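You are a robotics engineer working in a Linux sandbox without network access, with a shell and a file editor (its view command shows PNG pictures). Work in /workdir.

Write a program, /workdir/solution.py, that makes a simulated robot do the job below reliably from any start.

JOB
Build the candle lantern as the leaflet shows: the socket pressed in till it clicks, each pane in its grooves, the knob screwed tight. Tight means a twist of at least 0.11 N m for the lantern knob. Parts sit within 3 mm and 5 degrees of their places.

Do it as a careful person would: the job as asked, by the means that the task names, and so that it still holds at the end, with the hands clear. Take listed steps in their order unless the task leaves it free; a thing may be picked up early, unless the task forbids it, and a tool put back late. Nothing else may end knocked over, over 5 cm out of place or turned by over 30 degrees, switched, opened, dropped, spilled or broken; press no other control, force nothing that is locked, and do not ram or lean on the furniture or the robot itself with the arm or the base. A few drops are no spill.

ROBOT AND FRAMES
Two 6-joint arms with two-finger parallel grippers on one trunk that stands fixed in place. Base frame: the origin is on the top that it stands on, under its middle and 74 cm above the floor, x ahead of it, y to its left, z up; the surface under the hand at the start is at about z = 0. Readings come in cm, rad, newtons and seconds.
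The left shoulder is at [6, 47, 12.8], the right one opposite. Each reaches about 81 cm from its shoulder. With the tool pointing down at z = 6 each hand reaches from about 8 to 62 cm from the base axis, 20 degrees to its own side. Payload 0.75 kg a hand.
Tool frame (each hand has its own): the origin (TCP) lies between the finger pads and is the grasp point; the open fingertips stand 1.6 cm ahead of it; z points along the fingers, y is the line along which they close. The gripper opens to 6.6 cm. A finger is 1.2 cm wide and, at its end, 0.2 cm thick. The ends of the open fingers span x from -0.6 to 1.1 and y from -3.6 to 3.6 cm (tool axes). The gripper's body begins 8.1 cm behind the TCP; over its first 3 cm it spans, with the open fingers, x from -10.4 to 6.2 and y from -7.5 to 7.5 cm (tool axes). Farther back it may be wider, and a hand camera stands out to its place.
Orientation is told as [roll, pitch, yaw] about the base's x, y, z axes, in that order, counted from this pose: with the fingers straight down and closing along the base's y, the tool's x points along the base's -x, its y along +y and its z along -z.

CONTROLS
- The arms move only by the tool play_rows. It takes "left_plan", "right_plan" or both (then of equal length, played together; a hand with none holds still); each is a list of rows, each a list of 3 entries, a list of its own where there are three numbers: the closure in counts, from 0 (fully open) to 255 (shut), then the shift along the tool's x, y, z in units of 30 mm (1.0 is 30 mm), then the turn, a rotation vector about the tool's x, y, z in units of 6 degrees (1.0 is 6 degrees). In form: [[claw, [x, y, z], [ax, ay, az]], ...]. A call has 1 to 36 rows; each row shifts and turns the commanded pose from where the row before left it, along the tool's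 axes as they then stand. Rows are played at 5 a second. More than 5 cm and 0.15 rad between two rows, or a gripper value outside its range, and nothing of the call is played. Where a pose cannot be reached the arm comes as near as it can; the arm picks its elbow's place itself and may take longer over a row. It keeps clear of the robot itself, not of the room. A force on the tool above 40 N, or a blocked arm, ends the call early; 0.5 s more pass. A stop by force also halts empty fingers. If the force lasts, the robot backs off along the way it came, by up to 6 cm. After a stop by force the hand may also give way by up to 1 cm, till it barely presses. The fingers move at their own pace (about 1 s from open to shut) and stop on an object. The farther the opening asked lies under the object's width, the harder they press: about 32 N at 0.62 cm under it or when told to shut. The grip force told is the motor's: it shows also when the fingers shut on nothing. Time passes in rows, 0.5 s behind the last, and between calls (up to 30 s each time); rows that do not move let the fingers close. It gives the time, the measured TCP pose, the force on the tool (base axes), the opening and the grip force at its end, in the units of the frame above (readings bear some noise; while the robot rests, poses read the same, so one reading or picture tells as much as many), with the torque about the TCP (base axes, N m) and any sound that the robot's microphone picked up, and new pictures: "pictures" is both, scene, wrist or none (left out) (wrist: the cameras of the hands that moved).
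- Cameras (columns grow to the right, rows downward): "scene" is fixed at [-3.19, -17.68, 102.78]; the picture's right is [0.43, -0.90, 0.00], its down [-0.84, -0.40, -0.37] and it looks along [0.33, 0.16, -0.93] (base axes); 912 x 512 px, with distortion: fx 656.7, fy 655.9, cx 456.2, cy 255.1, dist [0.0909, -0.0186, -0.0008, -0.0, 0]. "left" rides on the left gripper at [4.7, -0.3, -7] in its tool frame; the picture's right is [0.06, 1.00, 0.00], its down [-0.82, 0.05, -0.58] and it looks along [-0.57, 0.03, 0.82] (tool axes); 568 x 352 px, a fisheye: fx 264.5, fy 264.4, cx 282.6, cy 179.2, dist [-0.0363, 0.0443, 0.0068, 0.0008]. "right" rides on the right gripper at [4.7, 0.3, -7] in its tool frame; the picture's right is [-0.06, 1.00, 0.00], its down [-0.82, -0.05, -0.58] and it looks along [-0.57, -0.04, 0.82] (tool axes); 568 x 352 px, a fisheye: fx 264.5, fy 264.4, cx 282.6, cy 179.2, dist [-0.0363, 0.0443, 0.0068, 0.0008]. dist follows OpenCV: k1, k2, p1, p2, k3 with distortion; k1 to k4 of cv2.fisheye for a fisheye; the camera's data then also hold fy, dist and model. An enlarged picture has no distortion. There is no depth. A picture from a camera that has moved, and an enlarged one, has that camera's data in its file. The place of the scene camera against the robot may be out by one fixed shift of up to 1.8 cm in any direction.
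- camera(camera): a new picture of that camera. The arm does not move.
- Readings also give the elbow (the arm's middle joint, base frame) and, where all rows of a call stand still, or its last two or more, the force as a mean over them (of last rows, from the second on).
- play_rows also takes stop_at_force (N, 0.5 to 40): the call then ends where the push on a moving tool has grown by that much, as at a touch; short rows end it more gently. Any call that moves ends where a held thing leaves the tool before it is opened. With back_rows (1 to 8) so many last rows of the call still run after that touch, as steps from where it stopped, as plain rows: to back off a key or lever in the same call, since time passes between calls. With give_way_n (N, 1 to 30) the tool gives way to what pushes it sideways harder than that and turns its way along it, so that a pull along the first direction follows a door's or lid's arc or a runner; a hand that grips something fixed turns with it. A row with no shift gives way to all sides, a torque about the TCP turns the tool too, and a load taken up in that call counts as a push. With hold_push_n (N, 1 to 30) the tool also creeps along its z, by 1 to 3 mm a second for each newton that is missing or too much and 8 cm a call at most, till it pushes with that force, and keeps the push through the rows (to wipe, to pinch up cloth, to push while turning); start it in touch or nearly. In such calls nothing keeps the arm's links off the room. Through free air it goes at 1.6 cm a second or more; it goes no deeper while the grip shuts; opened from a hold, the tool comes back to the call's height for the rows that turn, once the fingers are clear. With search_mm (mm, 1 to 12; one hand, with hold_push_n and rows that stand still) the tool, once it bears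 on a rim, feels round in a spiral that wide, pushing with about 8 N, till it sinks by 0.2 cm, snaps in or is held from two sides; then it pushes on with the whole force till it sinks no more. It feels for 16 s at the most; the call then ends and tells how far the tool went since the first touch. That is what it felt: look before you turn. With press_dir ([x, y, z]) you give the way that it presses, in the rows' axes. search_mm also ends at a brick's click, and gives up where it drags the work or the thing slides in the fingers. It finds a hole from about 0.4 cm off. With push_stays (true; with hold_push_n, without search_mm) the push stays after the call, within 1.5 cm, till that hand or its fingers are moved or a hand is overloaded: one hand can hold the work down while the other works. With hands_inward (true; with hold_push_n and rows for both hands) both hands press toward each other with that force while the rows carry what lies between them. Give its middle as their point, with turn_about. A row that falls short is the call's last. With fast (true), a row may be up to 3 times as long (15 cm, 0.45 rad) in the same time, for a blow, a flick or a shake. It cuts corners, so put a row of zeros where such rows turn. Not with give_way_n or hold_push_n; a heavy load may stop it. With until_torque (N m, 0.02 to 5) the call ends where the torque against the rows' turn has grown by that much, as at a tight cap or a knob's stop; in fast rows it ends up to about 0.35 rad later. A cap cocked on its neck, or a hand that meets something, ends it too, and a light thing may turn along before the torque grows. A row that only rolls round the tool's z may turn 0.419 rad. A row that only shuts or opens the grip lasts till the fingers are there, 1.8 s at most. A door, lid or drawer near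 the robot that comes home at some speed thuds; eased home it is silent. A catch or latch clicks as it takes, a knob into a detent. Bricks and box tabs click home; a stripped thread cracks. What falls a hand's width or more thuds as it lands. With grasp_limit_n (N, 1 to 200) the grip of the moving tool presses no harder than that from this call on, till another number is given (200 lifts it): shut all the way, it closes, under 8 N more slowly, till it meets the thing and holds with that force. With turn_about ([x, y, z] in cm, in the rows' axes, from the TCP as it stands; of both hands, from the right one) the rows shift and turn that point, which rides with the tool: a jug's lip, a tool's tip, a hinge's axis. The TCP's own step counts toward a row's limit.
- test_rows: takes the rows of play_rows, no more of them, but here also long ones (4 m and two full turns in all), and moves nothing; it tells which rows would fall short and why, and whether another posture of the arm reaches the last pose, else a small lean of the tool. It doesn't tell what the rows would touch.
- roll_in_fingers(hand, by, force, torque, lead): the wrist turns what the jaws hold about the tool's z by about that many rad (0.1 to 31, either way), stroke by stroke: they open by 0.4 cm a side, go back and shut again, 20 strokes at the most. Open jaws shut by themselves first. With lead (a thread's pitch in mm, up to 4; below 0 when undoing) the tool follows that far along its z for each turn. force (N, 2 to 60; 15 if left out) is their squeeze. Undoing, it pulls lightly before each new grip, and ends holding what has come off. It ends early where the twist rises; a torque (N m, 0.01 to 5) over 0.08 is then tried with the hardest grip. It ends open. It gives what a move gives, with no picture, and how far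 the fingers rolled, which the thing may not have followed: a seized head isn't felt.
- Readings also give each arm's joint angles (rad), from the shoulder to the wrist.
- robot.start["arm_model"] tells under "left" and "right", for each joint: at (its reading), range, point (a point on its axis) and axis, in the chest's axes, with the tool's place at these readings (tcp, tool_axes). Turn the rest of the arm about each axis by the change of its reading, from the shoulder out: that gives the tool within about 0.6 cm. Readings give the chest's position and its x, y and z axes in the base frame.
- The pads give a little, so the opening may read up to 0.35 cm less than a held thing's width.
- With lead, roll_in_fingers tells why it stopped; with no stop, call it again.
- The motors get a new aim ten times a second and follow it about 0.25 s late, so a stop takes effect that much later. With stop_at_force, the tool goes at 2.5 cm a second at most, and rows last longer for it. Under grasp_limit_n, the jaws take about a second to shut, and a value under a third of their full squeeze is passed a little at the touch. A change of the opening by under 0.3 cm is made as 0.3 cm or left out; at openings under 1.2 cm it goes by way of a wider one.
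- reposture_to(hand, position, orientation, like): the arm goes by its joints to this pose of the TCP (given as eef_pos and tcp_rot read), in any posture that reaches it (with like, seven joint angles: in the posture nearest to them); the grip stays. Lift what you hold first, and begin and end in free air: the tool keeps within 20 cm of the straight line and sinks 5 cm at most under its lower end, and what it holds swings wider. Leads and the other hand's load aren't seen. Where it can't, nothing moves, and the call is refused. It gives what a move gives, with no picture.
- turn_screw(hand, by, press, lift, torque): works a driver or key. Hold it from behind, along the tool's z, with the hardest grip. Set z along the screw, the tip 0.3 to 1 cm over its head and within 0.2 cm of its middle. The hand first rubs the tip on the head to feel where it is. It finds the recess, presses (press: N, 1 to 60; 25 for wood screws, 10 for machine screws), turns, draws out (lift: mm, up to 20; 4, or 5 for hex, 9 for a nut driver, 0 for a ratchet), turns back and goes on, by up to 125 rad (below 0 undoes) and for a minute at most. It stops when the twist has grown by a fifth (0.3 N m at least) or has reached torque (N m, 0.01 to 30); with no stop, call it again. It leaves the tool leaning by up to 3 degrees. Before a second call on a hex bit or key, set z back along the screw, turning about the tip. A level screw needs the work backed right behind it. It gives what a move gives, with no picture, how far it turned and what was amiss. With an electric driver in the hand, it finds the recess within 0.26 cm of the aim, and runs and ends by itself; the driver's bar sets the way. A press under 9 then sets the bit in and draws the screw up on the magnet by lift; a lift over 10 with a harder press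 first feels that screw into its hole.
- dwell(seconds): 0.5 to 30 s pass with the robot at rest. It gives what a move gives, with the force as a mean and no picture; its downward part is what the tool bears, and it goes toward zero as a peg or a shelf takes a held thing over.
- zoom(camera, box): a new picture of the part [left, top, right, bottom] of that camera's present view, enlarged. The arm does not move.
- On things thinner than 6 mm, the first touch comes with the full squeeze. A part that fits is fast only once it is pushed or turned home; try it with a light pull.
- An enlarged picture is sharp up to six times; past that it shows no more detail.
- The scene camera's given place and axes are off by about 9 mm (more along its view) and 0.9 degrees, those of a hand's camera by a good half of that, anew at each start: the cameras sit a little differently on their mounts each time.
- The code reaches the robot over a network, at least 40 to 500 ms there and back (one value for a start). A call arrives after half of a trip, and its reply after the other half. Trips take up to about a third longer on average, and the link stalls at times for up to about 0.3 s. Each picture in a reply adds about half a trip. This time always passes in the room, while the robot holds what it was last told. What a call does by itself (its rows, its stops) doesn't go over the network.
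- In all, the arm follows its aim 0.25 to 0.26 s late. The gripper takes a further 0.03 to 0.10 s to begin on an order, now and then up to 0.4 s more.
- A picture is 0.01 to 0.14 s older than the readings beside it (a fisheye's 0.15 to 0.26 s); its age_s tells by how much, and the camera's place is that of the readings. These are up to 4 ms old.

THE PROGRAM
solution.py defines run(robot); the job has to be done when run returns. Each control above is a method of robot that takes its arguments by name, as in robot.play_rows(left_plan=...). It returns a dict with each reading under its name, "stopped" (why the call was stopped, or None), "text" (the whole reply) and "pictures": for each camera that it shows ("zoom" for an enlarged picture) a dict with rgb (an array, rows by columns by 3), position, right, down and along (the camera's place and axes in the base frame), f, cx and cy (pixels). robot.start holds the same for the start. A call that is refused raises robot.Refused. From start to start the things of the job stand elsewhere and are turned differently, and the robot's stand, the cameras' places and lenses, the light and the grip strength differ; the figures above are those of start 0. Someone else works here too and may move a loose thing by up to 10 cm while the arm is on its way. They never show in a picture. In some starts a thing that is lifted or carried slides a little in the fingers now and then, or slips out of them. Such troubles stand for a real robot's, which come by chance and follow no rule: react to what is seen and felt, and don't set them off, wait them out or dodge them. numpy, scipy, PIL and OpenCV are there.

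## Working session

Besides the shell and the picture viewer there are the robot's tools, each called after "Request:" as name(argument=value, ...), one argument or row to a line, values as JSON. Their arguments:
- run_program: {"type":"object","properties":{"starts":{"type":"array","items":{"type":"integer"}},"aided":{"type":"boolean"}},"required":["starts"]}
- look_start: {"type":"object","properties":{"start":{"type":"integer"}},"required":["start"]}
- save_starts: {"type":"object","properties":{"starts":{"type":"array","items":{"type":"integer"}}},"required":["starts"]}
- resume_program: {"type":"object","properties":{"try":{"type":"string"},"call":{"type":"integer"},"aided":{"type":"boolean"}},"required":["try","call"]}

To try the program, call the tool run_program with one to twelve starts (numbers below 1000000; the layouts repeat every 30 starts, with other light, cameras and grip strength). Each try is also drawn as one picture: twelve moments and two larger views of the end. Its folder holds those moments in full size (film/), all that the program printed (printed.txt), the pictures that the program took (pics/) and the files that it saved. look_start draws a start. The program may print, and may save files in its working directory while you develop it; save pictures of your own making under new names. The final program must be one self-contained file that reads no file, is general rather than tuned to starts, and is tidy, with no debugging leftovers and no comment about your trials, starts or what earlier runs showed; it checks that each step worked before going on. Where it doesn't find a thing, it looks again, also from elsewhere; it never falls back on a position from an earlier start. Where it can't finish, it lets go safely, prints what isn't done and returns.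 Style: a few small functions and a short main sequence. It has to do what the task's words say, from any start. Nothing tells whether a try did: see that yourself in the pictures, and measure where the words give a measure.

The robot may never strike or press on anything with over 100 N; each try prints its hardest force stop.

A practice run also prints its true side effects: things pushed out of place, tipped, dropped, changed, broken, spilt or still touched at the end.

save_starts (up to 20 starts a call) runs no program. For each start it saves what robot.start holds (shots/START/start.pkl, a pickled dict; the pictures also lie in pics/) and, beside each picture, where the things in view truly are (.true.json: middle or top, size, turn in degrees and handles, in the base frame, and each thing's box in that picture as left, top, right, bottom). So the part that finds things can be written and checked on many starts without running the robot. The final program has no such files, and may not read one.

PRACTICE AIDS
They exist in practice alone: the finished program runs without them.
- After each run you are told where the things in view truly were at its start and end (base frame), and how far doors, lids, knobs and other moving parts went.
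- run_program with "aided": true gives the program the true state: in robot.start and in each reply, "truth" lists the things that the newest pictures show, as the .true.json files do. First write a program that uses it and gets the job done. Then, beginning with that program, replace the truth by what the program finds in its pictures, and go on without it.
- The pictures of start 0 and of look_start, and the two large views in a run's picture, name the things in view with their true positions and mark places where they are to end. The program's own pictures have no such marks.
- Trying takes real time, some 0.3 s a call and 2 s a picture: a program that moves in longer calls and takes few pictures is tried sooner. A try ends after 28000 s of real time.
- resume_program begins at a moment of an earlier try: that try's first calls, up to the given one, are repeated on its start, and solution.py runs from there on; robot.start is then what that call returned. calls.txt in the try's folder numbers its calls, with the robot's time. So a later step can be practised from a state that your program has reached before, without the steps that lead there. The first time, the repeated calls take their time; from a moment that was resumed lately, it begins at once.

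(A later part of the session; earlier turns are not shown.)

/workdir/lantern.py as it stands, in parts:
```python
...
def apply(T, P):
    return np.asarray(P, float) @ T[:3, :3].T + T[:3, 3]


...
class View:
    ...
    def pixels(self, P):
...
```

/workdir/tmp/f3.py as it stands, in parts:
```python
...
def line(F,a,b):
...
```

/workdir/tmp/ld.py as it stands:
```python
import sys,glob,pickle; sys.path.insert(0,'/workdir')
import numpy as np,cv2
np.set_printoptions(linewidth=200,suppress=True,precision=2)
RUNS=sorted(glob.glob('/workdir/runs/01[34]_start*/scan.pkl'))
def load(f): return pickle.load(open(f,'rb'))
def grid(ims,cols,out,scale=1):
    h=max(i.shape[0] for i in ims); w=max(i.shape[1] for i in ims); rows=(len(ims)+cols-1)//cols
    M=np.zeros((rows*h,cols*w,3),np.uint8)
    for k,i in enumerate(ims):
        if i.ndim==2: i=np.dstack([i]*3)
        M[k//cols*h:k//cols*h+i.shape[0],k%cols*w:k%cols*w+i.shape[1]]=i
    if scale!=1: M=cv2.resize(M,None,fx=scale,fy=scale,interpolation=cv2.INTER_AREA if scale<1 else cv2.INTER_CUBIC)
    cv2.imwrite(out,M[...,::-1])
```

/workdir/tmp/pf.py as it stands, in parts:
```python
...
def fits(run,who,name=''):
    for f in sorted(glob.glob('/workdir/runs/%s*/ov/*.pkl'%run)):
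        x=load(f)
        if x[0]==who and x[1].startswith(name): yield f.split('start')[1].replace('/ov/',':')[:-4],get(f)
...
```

```bash
cd /workdir && cat devrun.py && cat tmp/sum.py tmp/ov.py tmp/pf.py tmp/yaw.py tmp/h3.py
```

```text
"""dev hooks: logs fits, landings; saves overlays"""
import lantern as m, numpy as np, cv2, os, pickle, sys, traceback
np.set_printoptions(precision=2,suppress=True,linewidth=200)
os.makedirs('ov',exist_ok=True); LOG=open('log.txt','w'); N=[0]; CALL=[0]; TIME=[0]
def log(*a): print('%3d %4.0f'%(CALL[0],TIME[0]),*a,file=LOG,flush=True)
class Rb:
    def __init__(s,r): s.r=r; s.start=r.start
    def __getattr__(s,k):
        f=getattr(s.r,k)
        if not callable(f): return f
        def g(**kw):
            r=f(**kw); CALL[0]+=1; TIME[0]=r.get('time',TIME[0])
            if r.get('stopped'): log('STOPPED',k,r['stopped'])
            if k not in('play_rows','zoom','camera') or any(x in kw for x in('hold_push_n','until_torque')): log('TEXT',k,' | '.join(l for l in r['text'].split('\n') if not l.startswith(('left_','right_','chest','time'))))
            else:
                for l in r['text'].split('\n'):
                    if any(w in l.lower() for w in('sound','click','thud','heard','crack')): log('SOUND',l)
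            return r
        return g
_fit=m.fit
def fit(view,pieces,tone,T,spread,*a,**k):
    G,match,seen=_fit(view,pieces,tone,T,spread,*a,**k); who=sys._getframe(1).f_code.co_name
    if who!='sightings':
        N[0]+=1; d=m.offset(G,T); nm=sys._getframe(1).f_locals.get('name','')
        log('fit#%d'%N[0],who,nm,'p',G[:3,3],'d',d[:3],np.degrees(d[3:]),'match %.2f seen %.2f f %.0f'%(match,seen,view.picture['f']),view.log.shape[:2])
        im=(255*(view.picture['rgb']/255.)**.65).astype(np.uint8)
        for u in view.outline(m.place(G,pieces),view.mask(view.hidden+list(k.get('hidden',())),4))[1][::2]: cv2.circle(im,tuple((u*8).round().astype(int)),8,(255,0,0),-1,cv2.LINE_AA,3)
        cv2.putText(im,'%d %s %s'%(N[0],who,nm),(5,20),0,.7,(255,255,0),2); cv2.imwrite('ov/%03d.jpg'%N[0],im[...,::-1],[1,92])
        pickle.dump((who,nm,CALL[0],{x:y for x,y in view.picture.items() if x!='rgb'},cv2.imencode('.png',view.picture['rgb'])[1],view.camera,view.hidden,pieces,tone,T,spread,a,k,G),open('ov/%03d.pkl'%N[0],'wb'))
    return G,match,seen
m.fit=fit
def wrapm(cls,name,after):
    f=getattr(cls,name)
    def g(*a,**k):
        c=CALL[0]; r=f(*a,**k); after(r,CALL[0]-c,*a,**k); return r
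    setattr(cls,name,g)
wrapm(m.Arm,'land',lambda r,n,s,goal,*a,**k: log(' land',s.name,'n',n,'miss %.3f'%s.misplaced(goal),'dz %.2f'%(s.T[2,3]-goal[2,3])))
wrapm(m.Arm,'grip',lambda r,n,s,gap: gap==0 and log(' grip',s.name,s.gap,s.reply[s.name+'_finger_force'],s.T[:3,3]))
wrapm(m.Arm,'level',lambda r,n,s,T: log(' lean',s.name,np.degrees(s.lean)))
wrapm(m.Arm,'move',lambda r,n,s,goal,*a,**k: k.get('trust',1)==0 and log(' push',s.name,'miss',m.offset(s.T,goal)[:3],'F',s.reply[s.name+'_wrist_force']))
wrapm(m.Table,'recognise',lambda r,n,s,*a: log('where',{k:T[:2,3].round(1).tolist() for k,T in s.where.items()}))
def save(t,tag):
    rb=t.left.robot
    for a in t.arms: a.robot=None
    pickle.dump(t,open('state_%s.pkl'%tag.replace(' ',''),'wb')); log('SAVED',tag,'call',CALL[0])
    for a in t.arms: a.robot=rb
def restore(robot,run,tag):
    import glob
    t=pickle.load(open(glob.glob('/workdir/runs/%s*/state_%s.pkl'%(run,tag.replace(' ','')))[0],'rb'))
    for a in t.arms: a.robot=robot
    return t

def _chart(r,n,s,shots): pickle.dump([(v.picture,v.camera,v.hidden) for v in (a.view(p,q) for a,p,q in shots)],open('survey.pkl','wb'))
wrapm(m.Table,'chart',_chart)
_ins=m.insert
def insert(arm,home,entry):
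    r=_ins(arm,home,entry); log('DEPTH' if r else 'MISSED','%.2f'%(arm.T[2,3]-home[2,3]),'off %.2f'%arm.misplaced(home)); return r
m.insert=insert
_inst=m.Table.install
def install(s,name,*a):
    save(s,name); _inst(s,name,*a)
m.Table.install=install
_rec=m.Table.recover
def recover(s,arm,name):
    log('TROUBLE',name,repr(sys.exc_info()[1]),arm.name,arm.T[:3,3],arm.gap); save(s,'trouble%d'%CALL[0]); _rec(s,arm,name)
m.Table.recover=recover
_pick=m.Table.pick
def pick(s,name,arm,hold):
    log('PICK',name,arm.name,s.where[name][:3,3]); _pick(s,name,arm,hold)
m.Table.pick=pick
def dev(robot,main=None):
    import time; t0=time.time(); rb=Rb(robot); rb.Refused=robot.Refused
    try: (main or m.run)(rb)
    except Exception: log(traceback.format_exc()); print(traceback.format_exc()[-600:])
    log('END real %.0f cpu %.0f'%(time.time()-t0,time.process_time()))
wrapm(m.Arm,'sink',lambda r,n,s,z: log(' sink dz %.2f'%(s.T[2,3]-z),'F',s.reply[s.name+'_wrist_force']))
import sys,glob,re
for d in sorted(glob.glob('/workdir/runs/%s*'%sys.argv[1])):
    o=[];nm=''
    for l in open(d+'/log.txt'):
        w=l.split()
        if len(w)<3: continue
        if w[2]=='PICK':
            nm=w[3]+(w[4] if w[4].isdigit() else ''); o.append('|'+nm[:4]+nm[4:][-1:]*nm[-1].isdigit()+('R' if ' right ' in l else ''))
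        elif w[2]=='DEPTH': o.append(w[3])
        elif w[2]=='MISSED': o.append('MISS@%s(%s,%s)'%(w[0],w[3],w[5]))
        elif w[2]=='TROUBLE': o.append('!!@%s '%w[0]+re.sub(r'\s+',' ',l[l.index("(")+1:].strip()))
        elif w[2]=='SOUND': o.append(w[-1])
        elif w[2]=='TEXT' and 'rolled' in l: o.append('r'+l.split('rolled: ')[1][:4]+('S' if 'stopped' in l else ''))
        elif w[2]=='STOPPED' and 'left the tool' not in l and 'torque asked' not in l: o.append('STOP@%s %s'%(w[0],' '.join(w[3:16])))
        elif w[2]=='END' or 'Traceback' in l: o.append(l.strip())
    print(d[14:],' '.join(o))
import sys,glob; sys.path.insert(0,'/workdir/tmp')
from ld import *
d=sorted(glob.glob('/workdir/runs/*'+sys.argv[1]+'*'))[-1]; ids=[]
for a in sys.argv[4:]:
    ids+=list(range(int(a.split('-')[0]),int(a.split('-')[-1])+1))
grid([cv2.imread(d+'/ov/%03d.jpg'%i)[...,::-1] for i in ids],int(sys.argv[2]),'/workdir/tmp/a.png',float(sys.argv[3]))
from ld import *
from lantern import *
def get(f):
    who,nm,call,pic,png,cam,hid,pieces,tone,T,spread,a,k,G=load(f); pic['rgb']=cv2.imdecode(png,1)
    return who,nm,View(pic,cam,hid),pieces,tone,T,spread,a,k,G
def fits(run,who,name=''):
    for f in sorted(glob.glob('/workdir/runs/%s*/ov/*.pkl'%run)):
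        x=load(f)
        if x[0]==who and x[1].startswith(name): yield f.split('start')[1].replace('/ov/',':')[:-4],get(f)
def draw(v,pieces,G,txt=''):
    im=(255*(v.picture['rgb']/255.)**.65).astype(np.uint8)
    for u in v.outline(place(G,pieces),v.mask(v.hidden,4))[1][::2]: cv2.circle(im,tuple((u*8).round().astype(int)),8,(255,0,0),-1,cv2.LINE_AA,3)
    cv2.putText(im,txt,(5,20),0,.7,(255,255,0),2); return im
if __name__=='__main__':
  for tag,(who,nm,v,pieces,tone,T,spread,a,k,G) in fits('034','measure','pane'):
    r=[fit(v,pieces,tone,G@frame((dx,0,0)),spread,0.5) for dx in (-1.5,-1,-.5,0,.5,1,1.5)]
    b=max(r,key=lambda x:x[1])
    print(tag,'prior',T[:2,3],'old',G[:3,3],'best',b[0][:3,3],'%.2f'%b[1],'|',' '.join('%+.1f:%.2f'%((x[0]-b[0])[0,3],x[1]) for x in r))
from ld import *
from lantern import *
import re
for d in sorted(glob.glob('/workdir/runs/%s*'%sys.argv[1])):
    F=[load(f) for f in sorted(glob.glob(d+'/ov/*.pkl'))]; o=[]; sc=[]
    for a,b in zip(F,F[1:]):
        if a[0]==b[0]=='sight' and a[11][0] and not b[11][0]:
            mv=(b[5]-a[5])[:2,3]; e=(b[13]-b[9])[:2,3]
            if norm(mv)>2: o.append(np.degrees((mv[0]*e[1]-mv[1]*e[0])/(mv@mv))); sc.append(100*mv@e/(mv@mv))
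    print(d[-7:],'yaw',np.round(o[:14],0).astype(int),'scale%',np.round(sc[:14]).astype(int))
    L=[l for l in open(d+'/log.txt') if ' inspect ' in l]
    for l in L[:14]:
        v=np.array(re.findall(r'-?\d+\.\d*',l[l.index(' d ['):]),float)
        if abs(v[:3]).max()>.25 or abs(v[3:6]).max()>2 or v[6]<.55: print('    ',re.sub(r'p \[.*?\]','',re.sub(' +',' ',l)).strip()[:110])
from ld import *
import lantern as m, time
from lantern import *
S=pickle.load(open('/workdir/tmp/scans.pkl','rb'))
for f in sorted(glob.glob('/workdir/runs/*/survey.pkl')):
    st=int(f.split('start')[1].split('/')[0]); S.append((f[14:17]+':%d'%st,pickle.load(open('/workdir/tmp/lay.pkl','rb'))[st%30],pickle.load(open(f,'rb'))))
names=sys.argv[1].split(',') if len(sys.argv)>1 else LOOSE+tuple(RACKS)
for s,W,views in S[int(sys.argv[2]) if len(sys.argv)>2 else 0:]:
    V=[View(*a) for a in views]; o=s
    for k in names:
        r=[x for v in V for x in sightings(v,k)]
        good=[(a,norm(G[:2,3]-W[k])) for a,G in r if norm(G[:2,3]-W[k])<5.5]; bad=[(a,min(W,key=lambda n:norm(W[n]-G[:2,3])),G) for a,G in r if norm(G[:2,3]-W[k])>=5.5]
        o+=' |%s %.2f'%(k[:4],max(good+[(0,0)])[0])
        if bad and max(b[0] for b in bad)>.1:
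            b=max(bad,key=lambda b:b[0]); o+=' X%.2f %s'%(b[0],b[1] if norm(W[b[1]]-b[2][:2,3])<8 else b[2][:2,3].round())
    print(o)
```

```bash
cd /workdir && python tmp/yaw.py 034 2>&1 | cut -c1-200 | head -60; python tmp/sum.py 034 | cut -c1-700
```

```text
start61 yaw [-5 -3 -4 -4 -4 -4 -3 -4 -4 -4 -4 -6 -4 -5] scale% [ 2  0 -2  1 -4  1 -1  1 -4  4  4  3  0  0]
     293 602 fit#48 inspect pane 1  d [-0.31 0.03 -0.11] [-0.03 0.13 -0.3 ] match 0.91 seen 0.61 f 488 (568, 568)
start62 yaw [-1 -1 -1 -1 -1 -1 -1 -1 -1 -1 -1 -1 -1 -1] scale% [ 1  0 -1  1 -1 -1  1 -1 -1  0  0  0  2  1]
     510 962 fit#88 inspect knob  d [0. 0.01 0.11] [0.21 1.73 0.05] match 0.46 seen 0.69 f 991 (568, 568)
start63 yaw [3 2 4 2 3 3 3 3 3 2 3 2 3 3] scale% [-2  0  0  0  0 -2  0 -1  0 -1  3 -2 -3 -3]
     136 277 fit#25 inspect candle  d [ 0.12 0.01 -0.01] [ 0.27 -4. -0.09] match 0.90 seen 0.60 f 673 (568, 568)
start64 yaw [1 1 1 4 3 1 0 2 1 1 1 1 1] scale% [ 0  0 -1 -3  2  1  0 -1 -1 -1 -2 -1  0]
     351 767 fit#59 inspect pane 3  d [ 0.01 0.02 -0.03] [-0.45 -0.21 0.86] match 0.27 seen 0.61 f 482 (568, 568)
     378 815 fit#64 inspect pane 3  d [0.01 0. 0.01] [-0.7 0.42 1.16] match 0.25 seen 0.60 f 482 (568, 568)
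     422 900 fit#70 inspect pane 3  d [0.02 0.01 0.01] [-0.96 0.8 1.72] match 0.36 seen 0.60 f 482 (568, 568)
     467 986 fit#76 inspect pane 3  d [0.01 0.01 0.01] [-1.3 0.62 1.68] match 0.19 seen 0.60 f 482 (568, 568)
start65 yaw [ 2 -1  1  0  2  1  0  0  1  0  0  1  2  2] scale% [-2 -1  0 -2  2 -4  2 -3 -1 -4 -2 -2 -1 -1]
     123 243 fit#23 inspect candle  d [ 0.07 -0.02 -0.05] [-1.09 -2.28 -0.06] match 0.87 seen 0.64 f 712 (568, 568)
     467 871 fit#83 inspect knob  d [0.01 0.01 0.03] [-0.02 -0.32 0.06] match 0.52 seen 0.69 f 998 (568, 568)
start66 yaw [-1 -1 -1 -1  0 -1  0 -2  0 -2 -1 -1 -2 -1] scale% [-2 -2  0 -1 -2 -1  0  0 -2  0 -1 -1 -1 -1]
     515 1064 fit#88 inspect knob  d [-0.02 0.01 0.12] [-0.11 -0.17 0. ] match 0.49 seen 0.76 f 983 (568, 568)
start67 yaw [1 1 1 1 1 1 1 1 1 1 0 0 0 1] scale% [ 0 -1 -1  2 -1  0 -1 -1  0 -1 -1  0  0  1]
     272 509 fit#49 inspect pane 1  d [-0.03 0.06 -0.05] [ 0.35 0.18 -0.08] match 0.31 seen 0.62 f 446 (568, 568)
     288 531 fit#53 inspect pane 1  d [-0.06 0.07 -0.06] [ 0.42 -0.7 -0.15] match 0.36 seen 0.62 f 446 (568, 568)
     315 572 fit#58 inspect pane 1  d [-0.04 0.15 -0.15] [ 0.85 -0.02 -0.29] match 0.51 seen 0.61 f 446 (568, 568)
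start68 yaw [-1  0  0  0  0  0 -1  0 -1  0  0 -1  0 -1] scale% [ 0  0  0  1  0  1 -1  0  0  1  1  0  1  1]
     519 1078 fit#88 inspect knob  d [0. 0.01 0.04] [-0.02 0.65 -0.04] match 0.48 seen 0.71 f 984 (568, 568)
034_start61 |sockR |baseR |base |sockR !!@92 'the socket is not where it was') right [ 27.31 -10.08 8.41] 6.59 |sockR |sock snap -0.21 |candR |cand -0.28 |post1 -0.10 |post2 -0.11 |post3 -0.15 |post4 -0.14 |pane1 -0.36 |pane2 -0.09 |pane3 -0.08 |pane4 -0.03 |crowR |crow 0.34 |roofR |roof 0.15 |cowlR |cowl 0.21 |knobR !!@520 'the knob is not where it was') right [ 15.96 -14.16 7.31] 6.55 |knobR |knob -0.09 r18.3 r15.7 r15.7 STOP@563 roll_in_fingers the grip shut on nothing r3.14S 565 1356 END real 1436 cpu 29
034_start62 |base !!@49 'the fingers landed on something') left [15.36 -7.53 3.43] 4.9 |base |sockR !!@78 'a part slipped from the fingers') right [21.39 9.71 5. ] 0.0 |sockR |sock MISS@117(0.77,0.15) 0.24 snap |cand -0.29 |post1 -0.12 |post2 -0.16 |post3 -0.09 |post4 -0.08 |pane1 -0.25 |pane2 -0.18 |pane3 -0.12 |pane4 MISS@344(8.67,0.20) MISS@351(8.64,0.17) -0.13 |crowR |crow -0.04 |roofR thud !!@415 'a part slipped from the fingers') right [ 22.22 -37.25 18.25] 0.0 |roofR |roof -0.07 |cowl 0.23 |knobR |knob -0.07 r15.1 r9.42 r14.1 r0.48S 525 1228 END real 1270 cpu 27
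034_start63 |sock |crowR |baseR |base |sock snap -0.14 |cand -0.23 |post1 -0.11 |post2 -0.12 |post3 -0.12 |post4 -0.12 |pane1 -0.08 |pane2 0.03 |pane3 -0.03 |pane4 -0.03 |crowR |crow -0.19 |roofR |roof 0.01 |cowlR |cowl 0.14 |knobR |knob -0.11 r18.3 r15.7 r3.97S 471 1093 END real 1149 cpu 27
034_start64 |baseR |base |sock 0.24 snap |candR |cand -0.30 |post1 -0.14 |post2 -0.05 |post3 -0.11 |post4 -0.13 |pane1 -0.09 |pane2 !!@275 'the pane 2 is not where it was') left [33.28 16.08 14.11] 6.54 |pane2 -0.42 |pane3 !!@305 'the pane 3 is not where it was') left [33.08 11.67 13.88] 6.59 |pane3 MISS@328(8.58,0.28) MISS@338(8.55,0.24) MISS@345(4.69,0.63) !!@348 'the lantern is not seen') left [45.56 25.93 19.28] 0.17 MISS@360(4.56,0.42) MISS@372(4.65,0.60) !!@375 'the lantern is not seen') left [47.14 26.02 18.94] 0.17 MISS@388(4.60,0.53) MISS@399(4.59,0.52) MISS@410(4.67,0.56) MISS@418(2.75,1.09) !!@419 'the pane 3 does not go in') left [49.6 26.4 19.55] 0.17 MISS@430(6.68,0.40) MISS@43
034_start65 |baseR |base |sockR |sock snap -0.05 |cand -0.27 |post1 -0.02 |post2 -0.12 |post3 -0.13 |post4 -0.12 |pane1 -0.17 |pane2 -0.06 |pane3 -0.14 |pane4 -0.06 |crowR |crow -0.08 |roofR |roof -0.03 |cowlR |cowl 0.22 |knobR |knob -0.06 r18.3 r15.7 r4.13S 479 1046 END real 1156 cpu 26
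034_start66 |base |sockR !!@60 'the socket is not where it was') right [ 21.44 -12.69 4.61] 6.19 |sockR |sock 0.25 snap |candR |cand -0.27 |post1 -0.07 |post2 -0.10 |post3 MISS@209(0.94,0.32) -0.13 |post4 -0.11 |pane1 -0.07 |pane2 -0.02 |pane3 -0.06 |pane4 -0.11 |cowl |crowR |crow -0.05 |cowl |roofR |roof -0.06 |cowl 0.19 |knobR |knob -0.16 r15.1 r5.42 r5.89 r10.4 r1.93S 529 1397 END real 1574 cpu 28
034_start67 |baseR |base |sock 0.28 snap |candR |cand -0.30 |post1 -0.07 |post2 MISS@181(0.86,0.04) -0.09 |post3 -0.18 |post4 -0.14 |pane1 MISS@256(6.61,0.37) MISS@266(4.55,0.36) !!@269 'the lantern is not seen') left [44.03 26.08 19.07] 0.18 MISS@282(4.62,0.39) !!@285 'the lantern is not seen') left [43.07 26.71 19.19] 0.18 MISS@299(2.55,0.52) MISS@309(2.57,0.49) !!@312 'the lantern is not seen') left [42.03 28.49 19.02] 0.18 MISS@327(6.63,0.29) MISS@340(4.71,0.41) MISS@348(4.58,0.28) MISS@359(4.59,0.28) !!@360 'the pane 1 does not go in') left [41.35 29.15 19.47] 0.18 MISS@370(4.58,0.28) -0.04 |pane2 MISS@404(8.46,0.06) -0.02 |pane3 -0.05 |pane4 MISS@461(6.79,0.43) MISS@470(6.73,0.31) MISS
034_start68 |sockR |baseR !!@63 'the base is not where it was') right [ 31.7 -19.78 4.19] 4.9 |baseR |base |sockR |sock 0.27 snap |cand -0.29 |post1 -0.13 |post2 -0.10 |post3 -0.10 |post4 -0.08 |pane1 MISS@280(8.66,0.12) -0.12 |pane2 -0.03 |pane3 -0.08 |pane4 -0.09 |crowR |crow -0.10 |roofR |roof 0.03 |cowlR |cowl 0.17 |knobR |knob -0.07 r4.11 r10.7 r12.3 r12.3 r0.08S 535 1402 END real 1473 cpu 26
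```

```bash
cd /workdir && grep -E "PICK (crown|roof|cowl|knob)|sight|inspect" runs/034_start62/log.txt | tail -22 | cut -c1-190; ls runs/034_start62; nproc
```

```text
347  649 fit#61 sight  p [48.97 36.9  -0.02] d [ 0.02 -0.   -0.01] [ 0.04 -0.06 -0.02] match 0.86 seen 0.90 f 468 (568, 568)
354  659 fit#62 sight  p [48.95 36.85  0.  ] d [-0.   -0.04  0.02] [-0.06  0.03 -0.02] match 0.86 seen 0.90 f 474 (568, 568)
364  678 PICK crown right [ 26.31 -31.29   0.  ]
381  715 PICK crown left [17.02 -2.01 -0.  ]
394  746 fit#67 inspect crown p [-0.03  0.01  0.02] d [-0.03  0.01  0.02] [-0.18 -0.27 -0.07] match 0.87 seen 0.67 f 195 (568, 568)
395  746 fit#68 sight  p [48.97 36.82  0.01] d [ 0.01 -0.05  0.  ] [-0.2   0.89  0.13] match 0.84 seen 0.47 f 233 (568, 568)
397  748 fit#69 sight  p [49.13 36.9  -0.05] d [-0.05  0.04  0.02] [-0.01 -0.05 -0.1 ] match 0.72 seen 0.30 f 340 (568, 568)
404  761 PICK roof right [ 24.57 -52.34   0.  ]
420  787 PICK roof right [ 24.12 -43.56  -0.  ]
435  814 PICK roof left [17.63 -1.98 -0.  ]
447  843 fit#76 inspect roof p [ 0.04  0.02 -0.02] d [ 0.04  0.02 -0.02] [ 0.26 -0.44 -0.01] match 0.88 seen 0.80 f 282 (568, 568)
448  843 fit#77 sight  p [49.06 37.2  -0.06] d [-0.06  0.29 -0.  ] [-0.29  0.73 -0.38] match 0.75 seen 0.62 f 226 (568, 568)
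450  845 fit#78 sight  p [49.24 37.16  0.04] d [-0.05 -0.11 -0.  ] [-0.04 -0.02  0.18] match 0.95 seen 0.42 f 292 (568, 568)
456  856 PICK cowl left [30.15  0.8  -0.  ]
467  877 fit#81 inspect cowl p [ 0.04  0.02 -0.  ] d [ 0.04  0.02 -0.  ] [-0.14  0.1  -0.08] match 0.83 seen 0.70 f 676 (568, 568)
468  877 fit#82 sight  p [49.33 37.01  0.05] d [ 0.1  -0.16  0.01] [ 0.15 -0.03  0.41] match 1.00 seen 0.64 f 416 (568, 568)
470  879 fit#83 sight  p [49.39 37.02 -0.03] d [ 0.07  0.07 -0.07] [ 0.09 -0.04 -0.16] match 0.98 seen 0.74 f 388 (568, 568)
479  897 PICK knob right [ 31.52 -11.31   0.  ]
497  932 PICK knob left [14.52 -0.09 -0.  ]
510  962 fit#88 inspect knob p [0.   0.01 0.11] d [0.   0.01 0.11] [0.21 1.73 0.05] match 0.46 seen 0.69 f 991 (568, 568)
511  962 fit#89 sight  p [49.35 37.05 -0.04] d [-0.02  0.06 -0.  ] [ 0.55 -0.06 -0.02] match 0.99 seen 0.72 f 403 (568, 568)
513  965 fit#90 sight  p [49.4  36.85 -0.04] d [0.07 0.01 0.03] [-0.11  0.01  0.01] match 1.00 seen 0.73 f 387 (568, 568)
calls.txt
film
film.png
log.txt
ov
pics
printed.txt
solution.py
state_candle.pkl
state_cowl.pkl
state_crown.pkl
state_knob.pkl
state_pane1.pkl
state_pane2.pkl
state_pane3.pkl
state_pane4.pkl
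state_post1.pkl
state_post2.pkl
state_post3.pkl
state_post4.pkl
state_roof.pkl
state_socket.pkl
state_trouble415.pkl
state_trouble49.pkl
state_trouble78.pkl
survey.pkl
2
```

```bash
cd /workdir && python tmp/ov.py 034_start62 4 0.7 67-69 81 76-78 82 && echo ok
```

```text
ok
```

View /workdir/tmp/a.png

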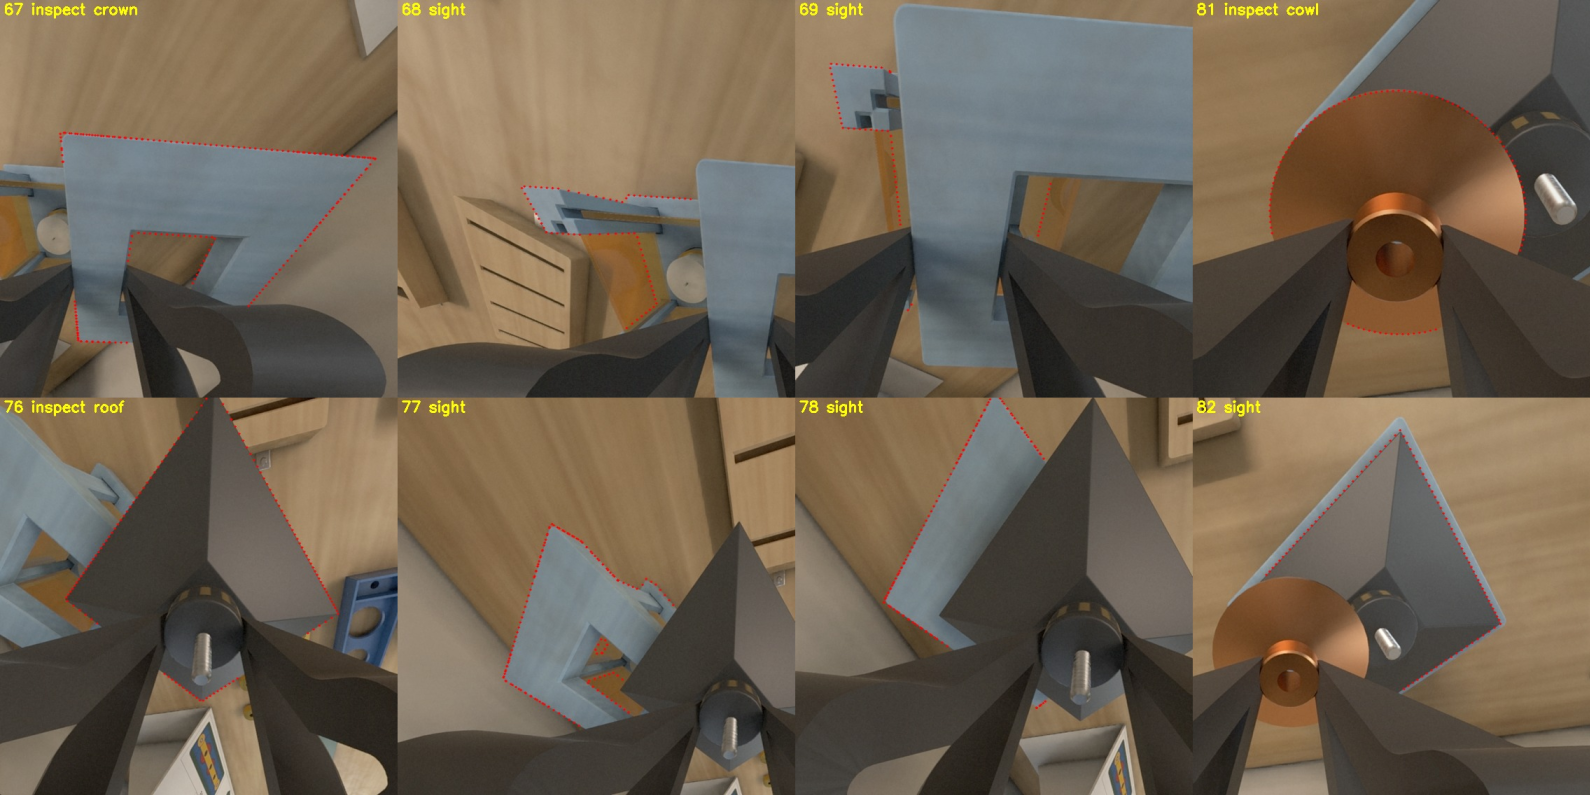

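```bash
cd /workdir && grep -E "(measure|inspect) pane" runs/034_start64/log.txt | cut -c1-170 | head -12;  grep -E "(measure|inspect) pane" runs/034_start67/log.txt | cut -c1-170 | head -4; python tmp/ov.py 034_start64 4 0.7 47 48 51 53 56 58 59 64
```

```text
250  577 fit#42 measure pane 1 p [33.47 18.94  0.37] d [ 0.28  1.14 -0.13] [2.69 0.94 0.19] match 0.84 seen 1.00 f 644 (568, 568)
259  596 fit#43 inspect pane 1 p [-0.17 -0.03 -0.04] d [-0.17 -0.03 -0.04] [-0.17 -0.13  0.27] match 0.81 seen 0.60 f 477 (568, 568)
275  627 fit#46 measure pane 2 p [34.59 13.87  0.66] d [1.54 0.68 0.16] [-0.09 -0.05  0.24] match 0.34 seen 0.98 f 638 (568, 568)
280  634 fit#47 measure pane 2 p [33.84 14.29  0.05] d [ 0.78  1.09 -0.45] [-0.75 -0.16  0.36] match 0.70 seen 1.00 f 635 (568, 568)
288  652 fit#48 inspect pane 2 p [ 0.22  0.03 -0.03] d [ 0.22  0.03 -0.03] [ 0.08  0.28 -0.19] match 0.88 seen 0.63 f 481 (568, 568)
305  686 fit#51 measure pane 3 p [34.26  9.25  0.72] d [1.33 0.65 0.22] [-0.11 -0.04  0.12] match 0.34 seen 1.00 f 626 (568, 568)
310  693 fit#52 measure pane 3 p [33.08  9.83  0.69] d [0.16 1.23 0.19] [-0.65  0.27  0.27] match 0.76 seen 1.00 f 634 (568, 568)
318  708 fit#53 inspect pane 3 p [-0.17 -0.05 -0.01] d [-0.17 -0.05 -0.01] [-0.41 -0.06 -0.03] match 0.70 seen 0.61 f 477 (568, 568)
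351  767 fit#59 inspect pane 3 p [ 0.01  0.02 -0.03] d [ 0.01  0.02 -0.03] [-0.45 -0.21  0.86] match 0.27 seen 0.61 f 482 (568, 568)
378  815 fit#64 inspect pane 3 p [0.01 0.   0.01] d [0.01 0.   0.01] [-0.7   0.42  1.16] match 0.25 seen 0.60 f 482 (568, 568)
422  900 fit#70 inspect pane 3 p [0.02 0.01 0.01] d [0.02 0.01 0.01] [-0.96  0.8   1.72] match 0.36 seen 0.60 f 482 (568, 568)
467  986 fit#76 inspect pane 3 p [0.01 0.01 0.01] d [0.01 0.01 0.01] [-1.3   0.62  1.68] match 0.19 seen 0.60 f 482 (568, 568)
241  460 fit#43 measure pane 1 p [39.23 13.33 -0.07] d [-0.51 -1.19 -0.57] [-1.84  0.05  0.74] match 0.64 seen 1.00 f 615 (568, 568)
248  474 fit#44 inspect pane 1 p [-0.05  0.03  0.03] d [-0.05  0.03  0.03] [ 0.08 -0.41 -0.22] match 0.89 seen 0.63 f 443 (568, 568)
272  509 fit#49 inspect pane 1 p [-0.03  0.06 -0.05] d [-0.03  0.06 -0.05] [ 0.35  0.18 -0.08] match 0.31 seen 0.62 f 446 (568, 568)
288  531 fit#53 inspect pane 1 p [-0.06  0.07 -0.06] d [-0.06  0.07 -0.06] [ 0.42 -0.7  -0.15] match 0.36 seen 0.62 f 446 (568, 568)
```

View /workdir/tmp/a.png

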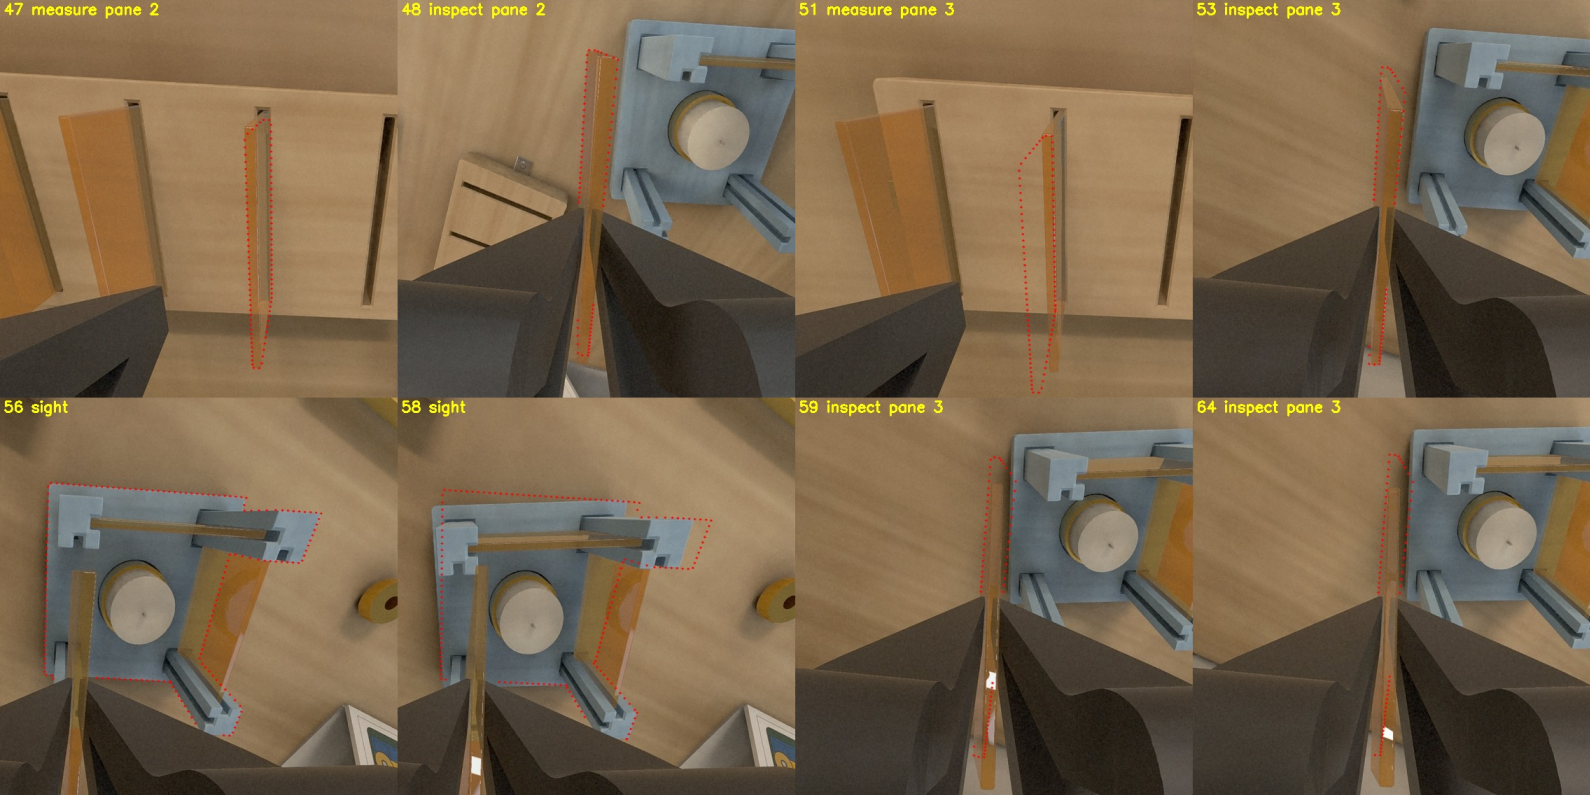

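```bash
cd /workdir/tmp && cat ld.py && cat > pi.py <<'E'
from pf import *
ims=[]
for tag,(who,nm,v,pieces,tone,T,spread,a,k,G) in fits('034','inspect','pane'):
    u=v.pixels(np.vstack(pieces)); c=int(u[:,0].mean())
    im=(255*(v.picture['rgb']/255.)**.65).astype(np.uint8)
    P=apply(G,pieces[0]); 
    for p in v.pixels(P): cv2.line(im,(c-36,int(p[1])),(c-28,int(p[1])),(255,0,0),1)
    im=im[:,c-36:c+36].copy(); cv2.putText(im,tag,(2,12),0,.45,(255,255,0),1); ims.append(im)
ims=ims[:44]
W=np.vstack([np.hstack(ims[:22]),np.hstack(ims[22:44])]); cv2.imwrite('a.png',W[...,::-1])
E
python pi.py
```

```text
import sys,glob,pickle; sys.path.insert(0,'/workdir')
import numpy as np,cv2
np.set_printoptions(linewidth=200,suppress=True,precision=2)
RUNS=sorted(glob.glob('/workdir/runs/01[34]_start*/scan.pkl'))
def load(f): return pickle.load(open(f,'rb'))
def grid(ims,cols,out,scale=1):
    h=max(i.shape[0] for i in ims); w=max(i.shape[1] for i in ims); rows=(len(ims)+cols-1)//cols
    M=np.zeros((rows*h,cols*w,3),np.uint8)
    for k,i in enumerate(ims):
        if i.ndim==2: i=np.dstack([i]*3)
        M[k//cols*h:k//cols*h+i.shape[0],k%cols*w:k%cols*w+i.shape[1]]=i
    if scale!=1: M=cv2.resize(M,None,fx=scale,fy=scale,interpolation=cv2.INTER_AREA if scale<1 else cv2.INTER_CUBIC)
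    cv2.imwrite(out,M[...,::-1])
```

View /workdir/tmp/a.png

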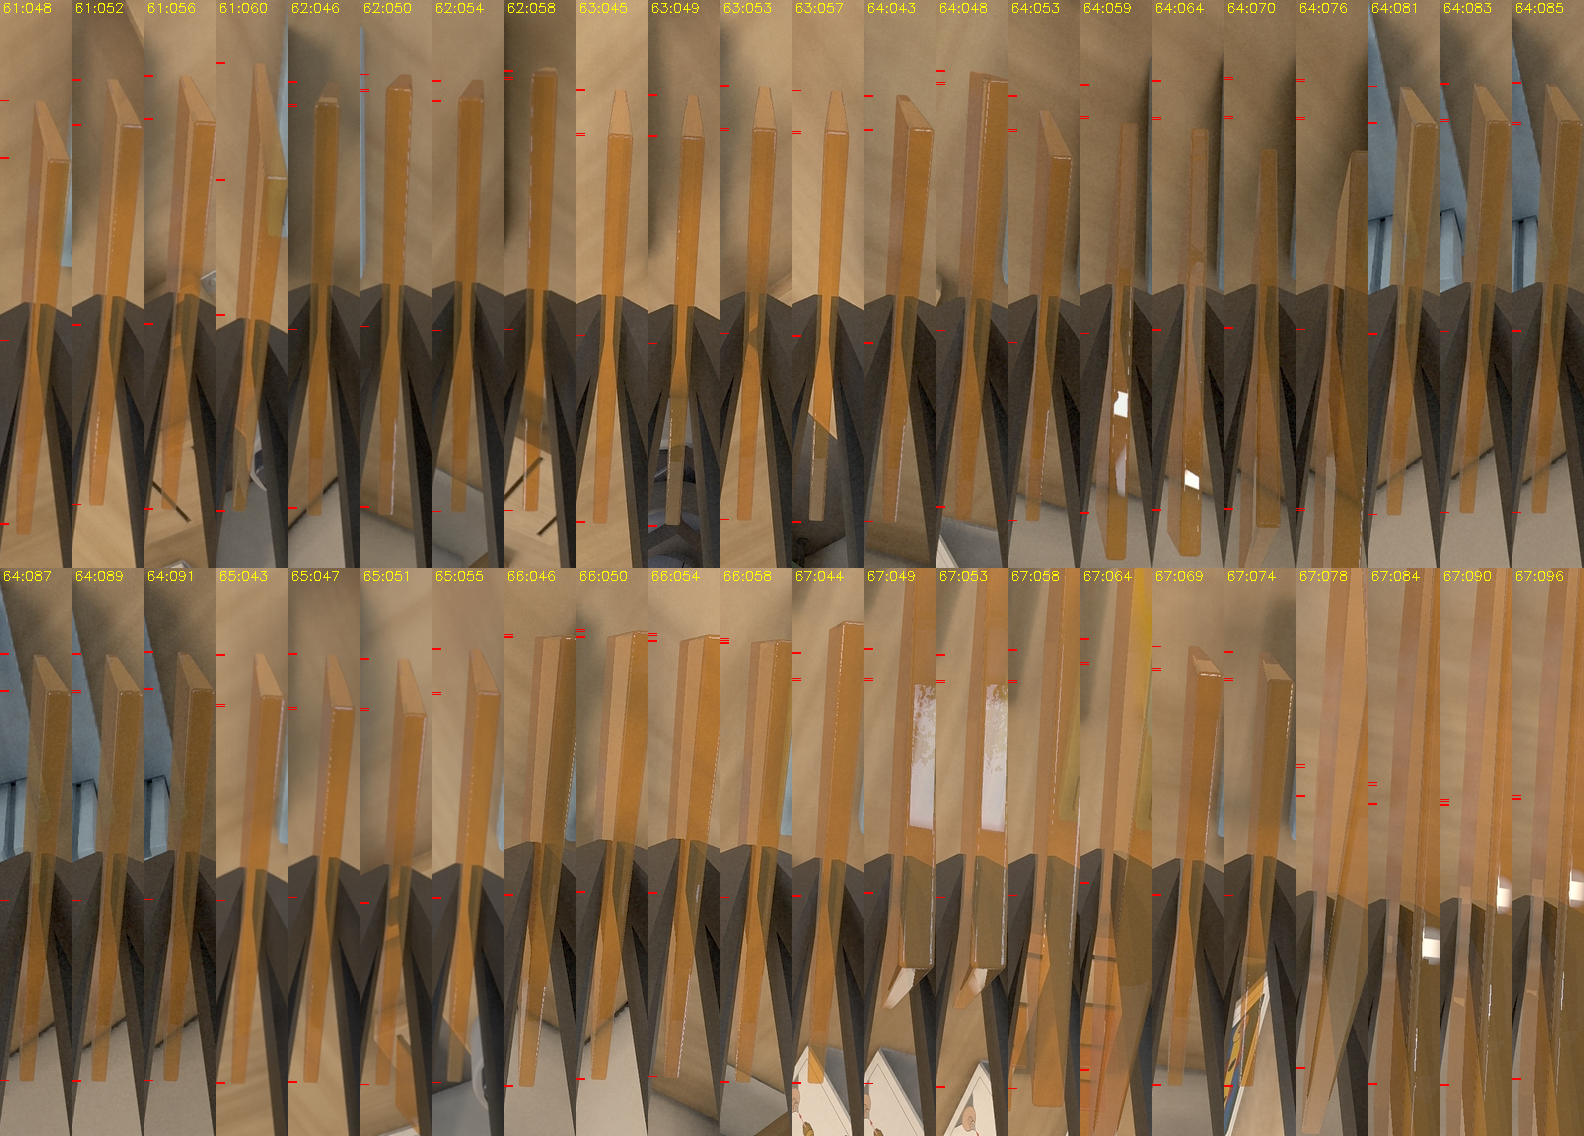

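```bash
cd /workdir && cat > tmp/pz.py <<'E'
import sys,glob,re
for d in sorted(glob.glob('/workdir/runs/%s*'%sys.argv[1])):
    nm='';o=[];on=False;res=[]
    for l in open(d+'/log.txt'):
        w=l.replace('[',' ').replace(']',' ').split()
        if len(w)<3: continue
        if w[2]=='PICK': nm=w[3]
        if not nm.startswith(sys.argv[2]): continue
        if w[2]=='sink': o=['s'+w[4]]; on=True
        elif w[2]=='push' and on: o.append(w[7])
        elif w[2] in('DEPTH','MISSED'): res.append(' '.join(o)+(' OK' if w[2]=='DEPTH' else ' X')); on=False
    print(d[-2:],' | '.join(res[:7]))
E
python tmp/pz.py 034 pane; python tmp/pz.py 034 post;  for p in socket candle crown roof cowl knob; do echo $p; python tmp/pz.py 034 $p | tr '\n' ';'; echo; done
```

```text
61 s0.09 -0.06 0.07 0.17 0.14 OK | s0.03 -0.02 -0.1 0.05 0.41 OK | s0.07 0.18 0.14 0.11 0.42 OK | s-0.05 0.12 0.01 0.04 0.47 OK
62 s0.01 0.05 -0.11 -0.03 0.25 OK | s0.01 0.13 0.11 0.08 0.32 OK | s-0.07 0.02 -0.09 -0.05 0.38 OK | s0.57 X | s0.54 X | s0.02 0.03 0.03 0.06 0.37 OK
63 s-0.03 0.04 -0.01 -0.01 0.42 OK | s-0.01 0. -0.06 -0.01 0.53 OK | s-0.02 -0.05 -0.02 0. 0.47 OK | s-0.00 0.08 0.06 0.05 0.47 OK
64 s0.06 -0.01 0.18 0.16 0.41 OK | s0.06 0.07 -0.01 0.06 0.08 OK | s0.48 X | s0.45 X | s0.23 0.35 0.59 X | s0.12 0.09 0.46 X | s-0.23 0.18 0.55 X
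65 s0.06 0.05 0.1 0.15 0.33 OK | s0.03 0.06 0.07 0.06 0.44 OK | s-0.10 0.09 0.09 0.04 0.36 OK | s0.10 0.01 0.13 0.14 0.44 OK
66 s0.11 -0.11 -0.08 -0.09 0.43 OK | s0.12 -0.01 0.03 0.03 0.48 OK | s-0.06 0.01 0. 0.06 0.44 OK | s0.09 0.06 0.1 0.18 0.39 OK
67 s0.19 0.51 X | s-0.05 0.36 0.45 X | s0.09 0.13 0.52 X | s0.10 0.19 0.38 0.45 X | s-0.08 0.15 0.18 0.47 X | s0.08 0.53 X | s0.12 0.37 0.61 X
68 s0.56 X | s-0.09 0.09 0.1 0.08 0.38 OK | s-0.20 -0.19 -0.05 -0.08 0.47 OK | s0.05 -0.18 0.08 0.1 0.42 OK | s0.10 0.09 0.03 0.16 0.41 OK
61 s-0.04 0.4 OK | s-0.04 0.39 OK | s-0.03 0.35 OK | s0.11 0.36 OK
62 s-0.05 0.38 OK | s0.02 0.34 OK | s-0.00 0.41 OK | s-0.03 0.42 OK
63 s-0.03 0.39 OK | s-0.03 0.38 OK | s0.06 0.38 OK | s-0.02 0.38 OK
64 s0.03 0.36 OK | s0.08 0.45 OK | s-0.03 0.39 OK | s0.04 0.37 OK
65 s-0.03 0.48 OK | s-0.03 0.38 OK | s0.00 0.37 OK | s0.02 0.38 OK
66 s0.08 0.43 OK | s0.23 0.4 OK | s0.44 X | s0.02 0.37 OK | s0.02 0.39 OK
67 s0.03 0.43 OK | s0.36 X | s0.06 0.41 OK | s0.03 0.32 OK | s0.04 0.36 OK
68 s0.00 0.37 OK | s0.10 0.4 OK | s-0.01 0.4 OK | s0.07 0.42 OK
socket
61 s0.24 0.29 OK;62 s0.37 X | s0.25 0.74 OK;63 s0.21 0.36 OK;64 s0.27 0.74 OK;65 s0.23 0.45 OK;66 s0.25 0.75 OK;67 s0.33 0.78 OK;68 s0.25 0.77 OK;
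candle
61 s-0.00 0.22 OK;62 s0.15 0.21 OK;63 s0.17 0.27 OK;64 s0.18 0.2 OK;65 s0.17 0.23 OK;66 s-0.01 0.23 OK;67 s0.08 0.2 OK;68 s0.08 0.21 OK;
crown
61 s0.30 0.84 OK;62 s0.07 0.46 OK;63 s-0.05 0.31 OK;64 ;65 s0.01 0.42 OK;66 s0.09 0.45 OK;67 ;68 s0.04 0.4 OK;
roof
61 s0.44 0.65 OK;62 s0.09 0.43 OK;63 s0.12 0.51 OK;64 ;65 s0.11 0.47 OK;66 s0.26 0.44 OK;67 ;68 s0.19 0.53 OK;
cowl
61 s0.10 0.71 OK;62 s0.14 0.73 OK;63 s-0.11 0.64 OK;64 ;65 s0.05 0.72 OK;66 s0.06 0.69 OK;67 ;68 s0.05 0.67 OK;
knob
61 s0.49 0.41 OK;62 s0.48 0.43 OK;63 s0.44 0.39 OK;64 ;65 s0.49 0.44 OK;66 s0.40 0.34 OK;67 ;68 s0.47 0.43 OK;
```

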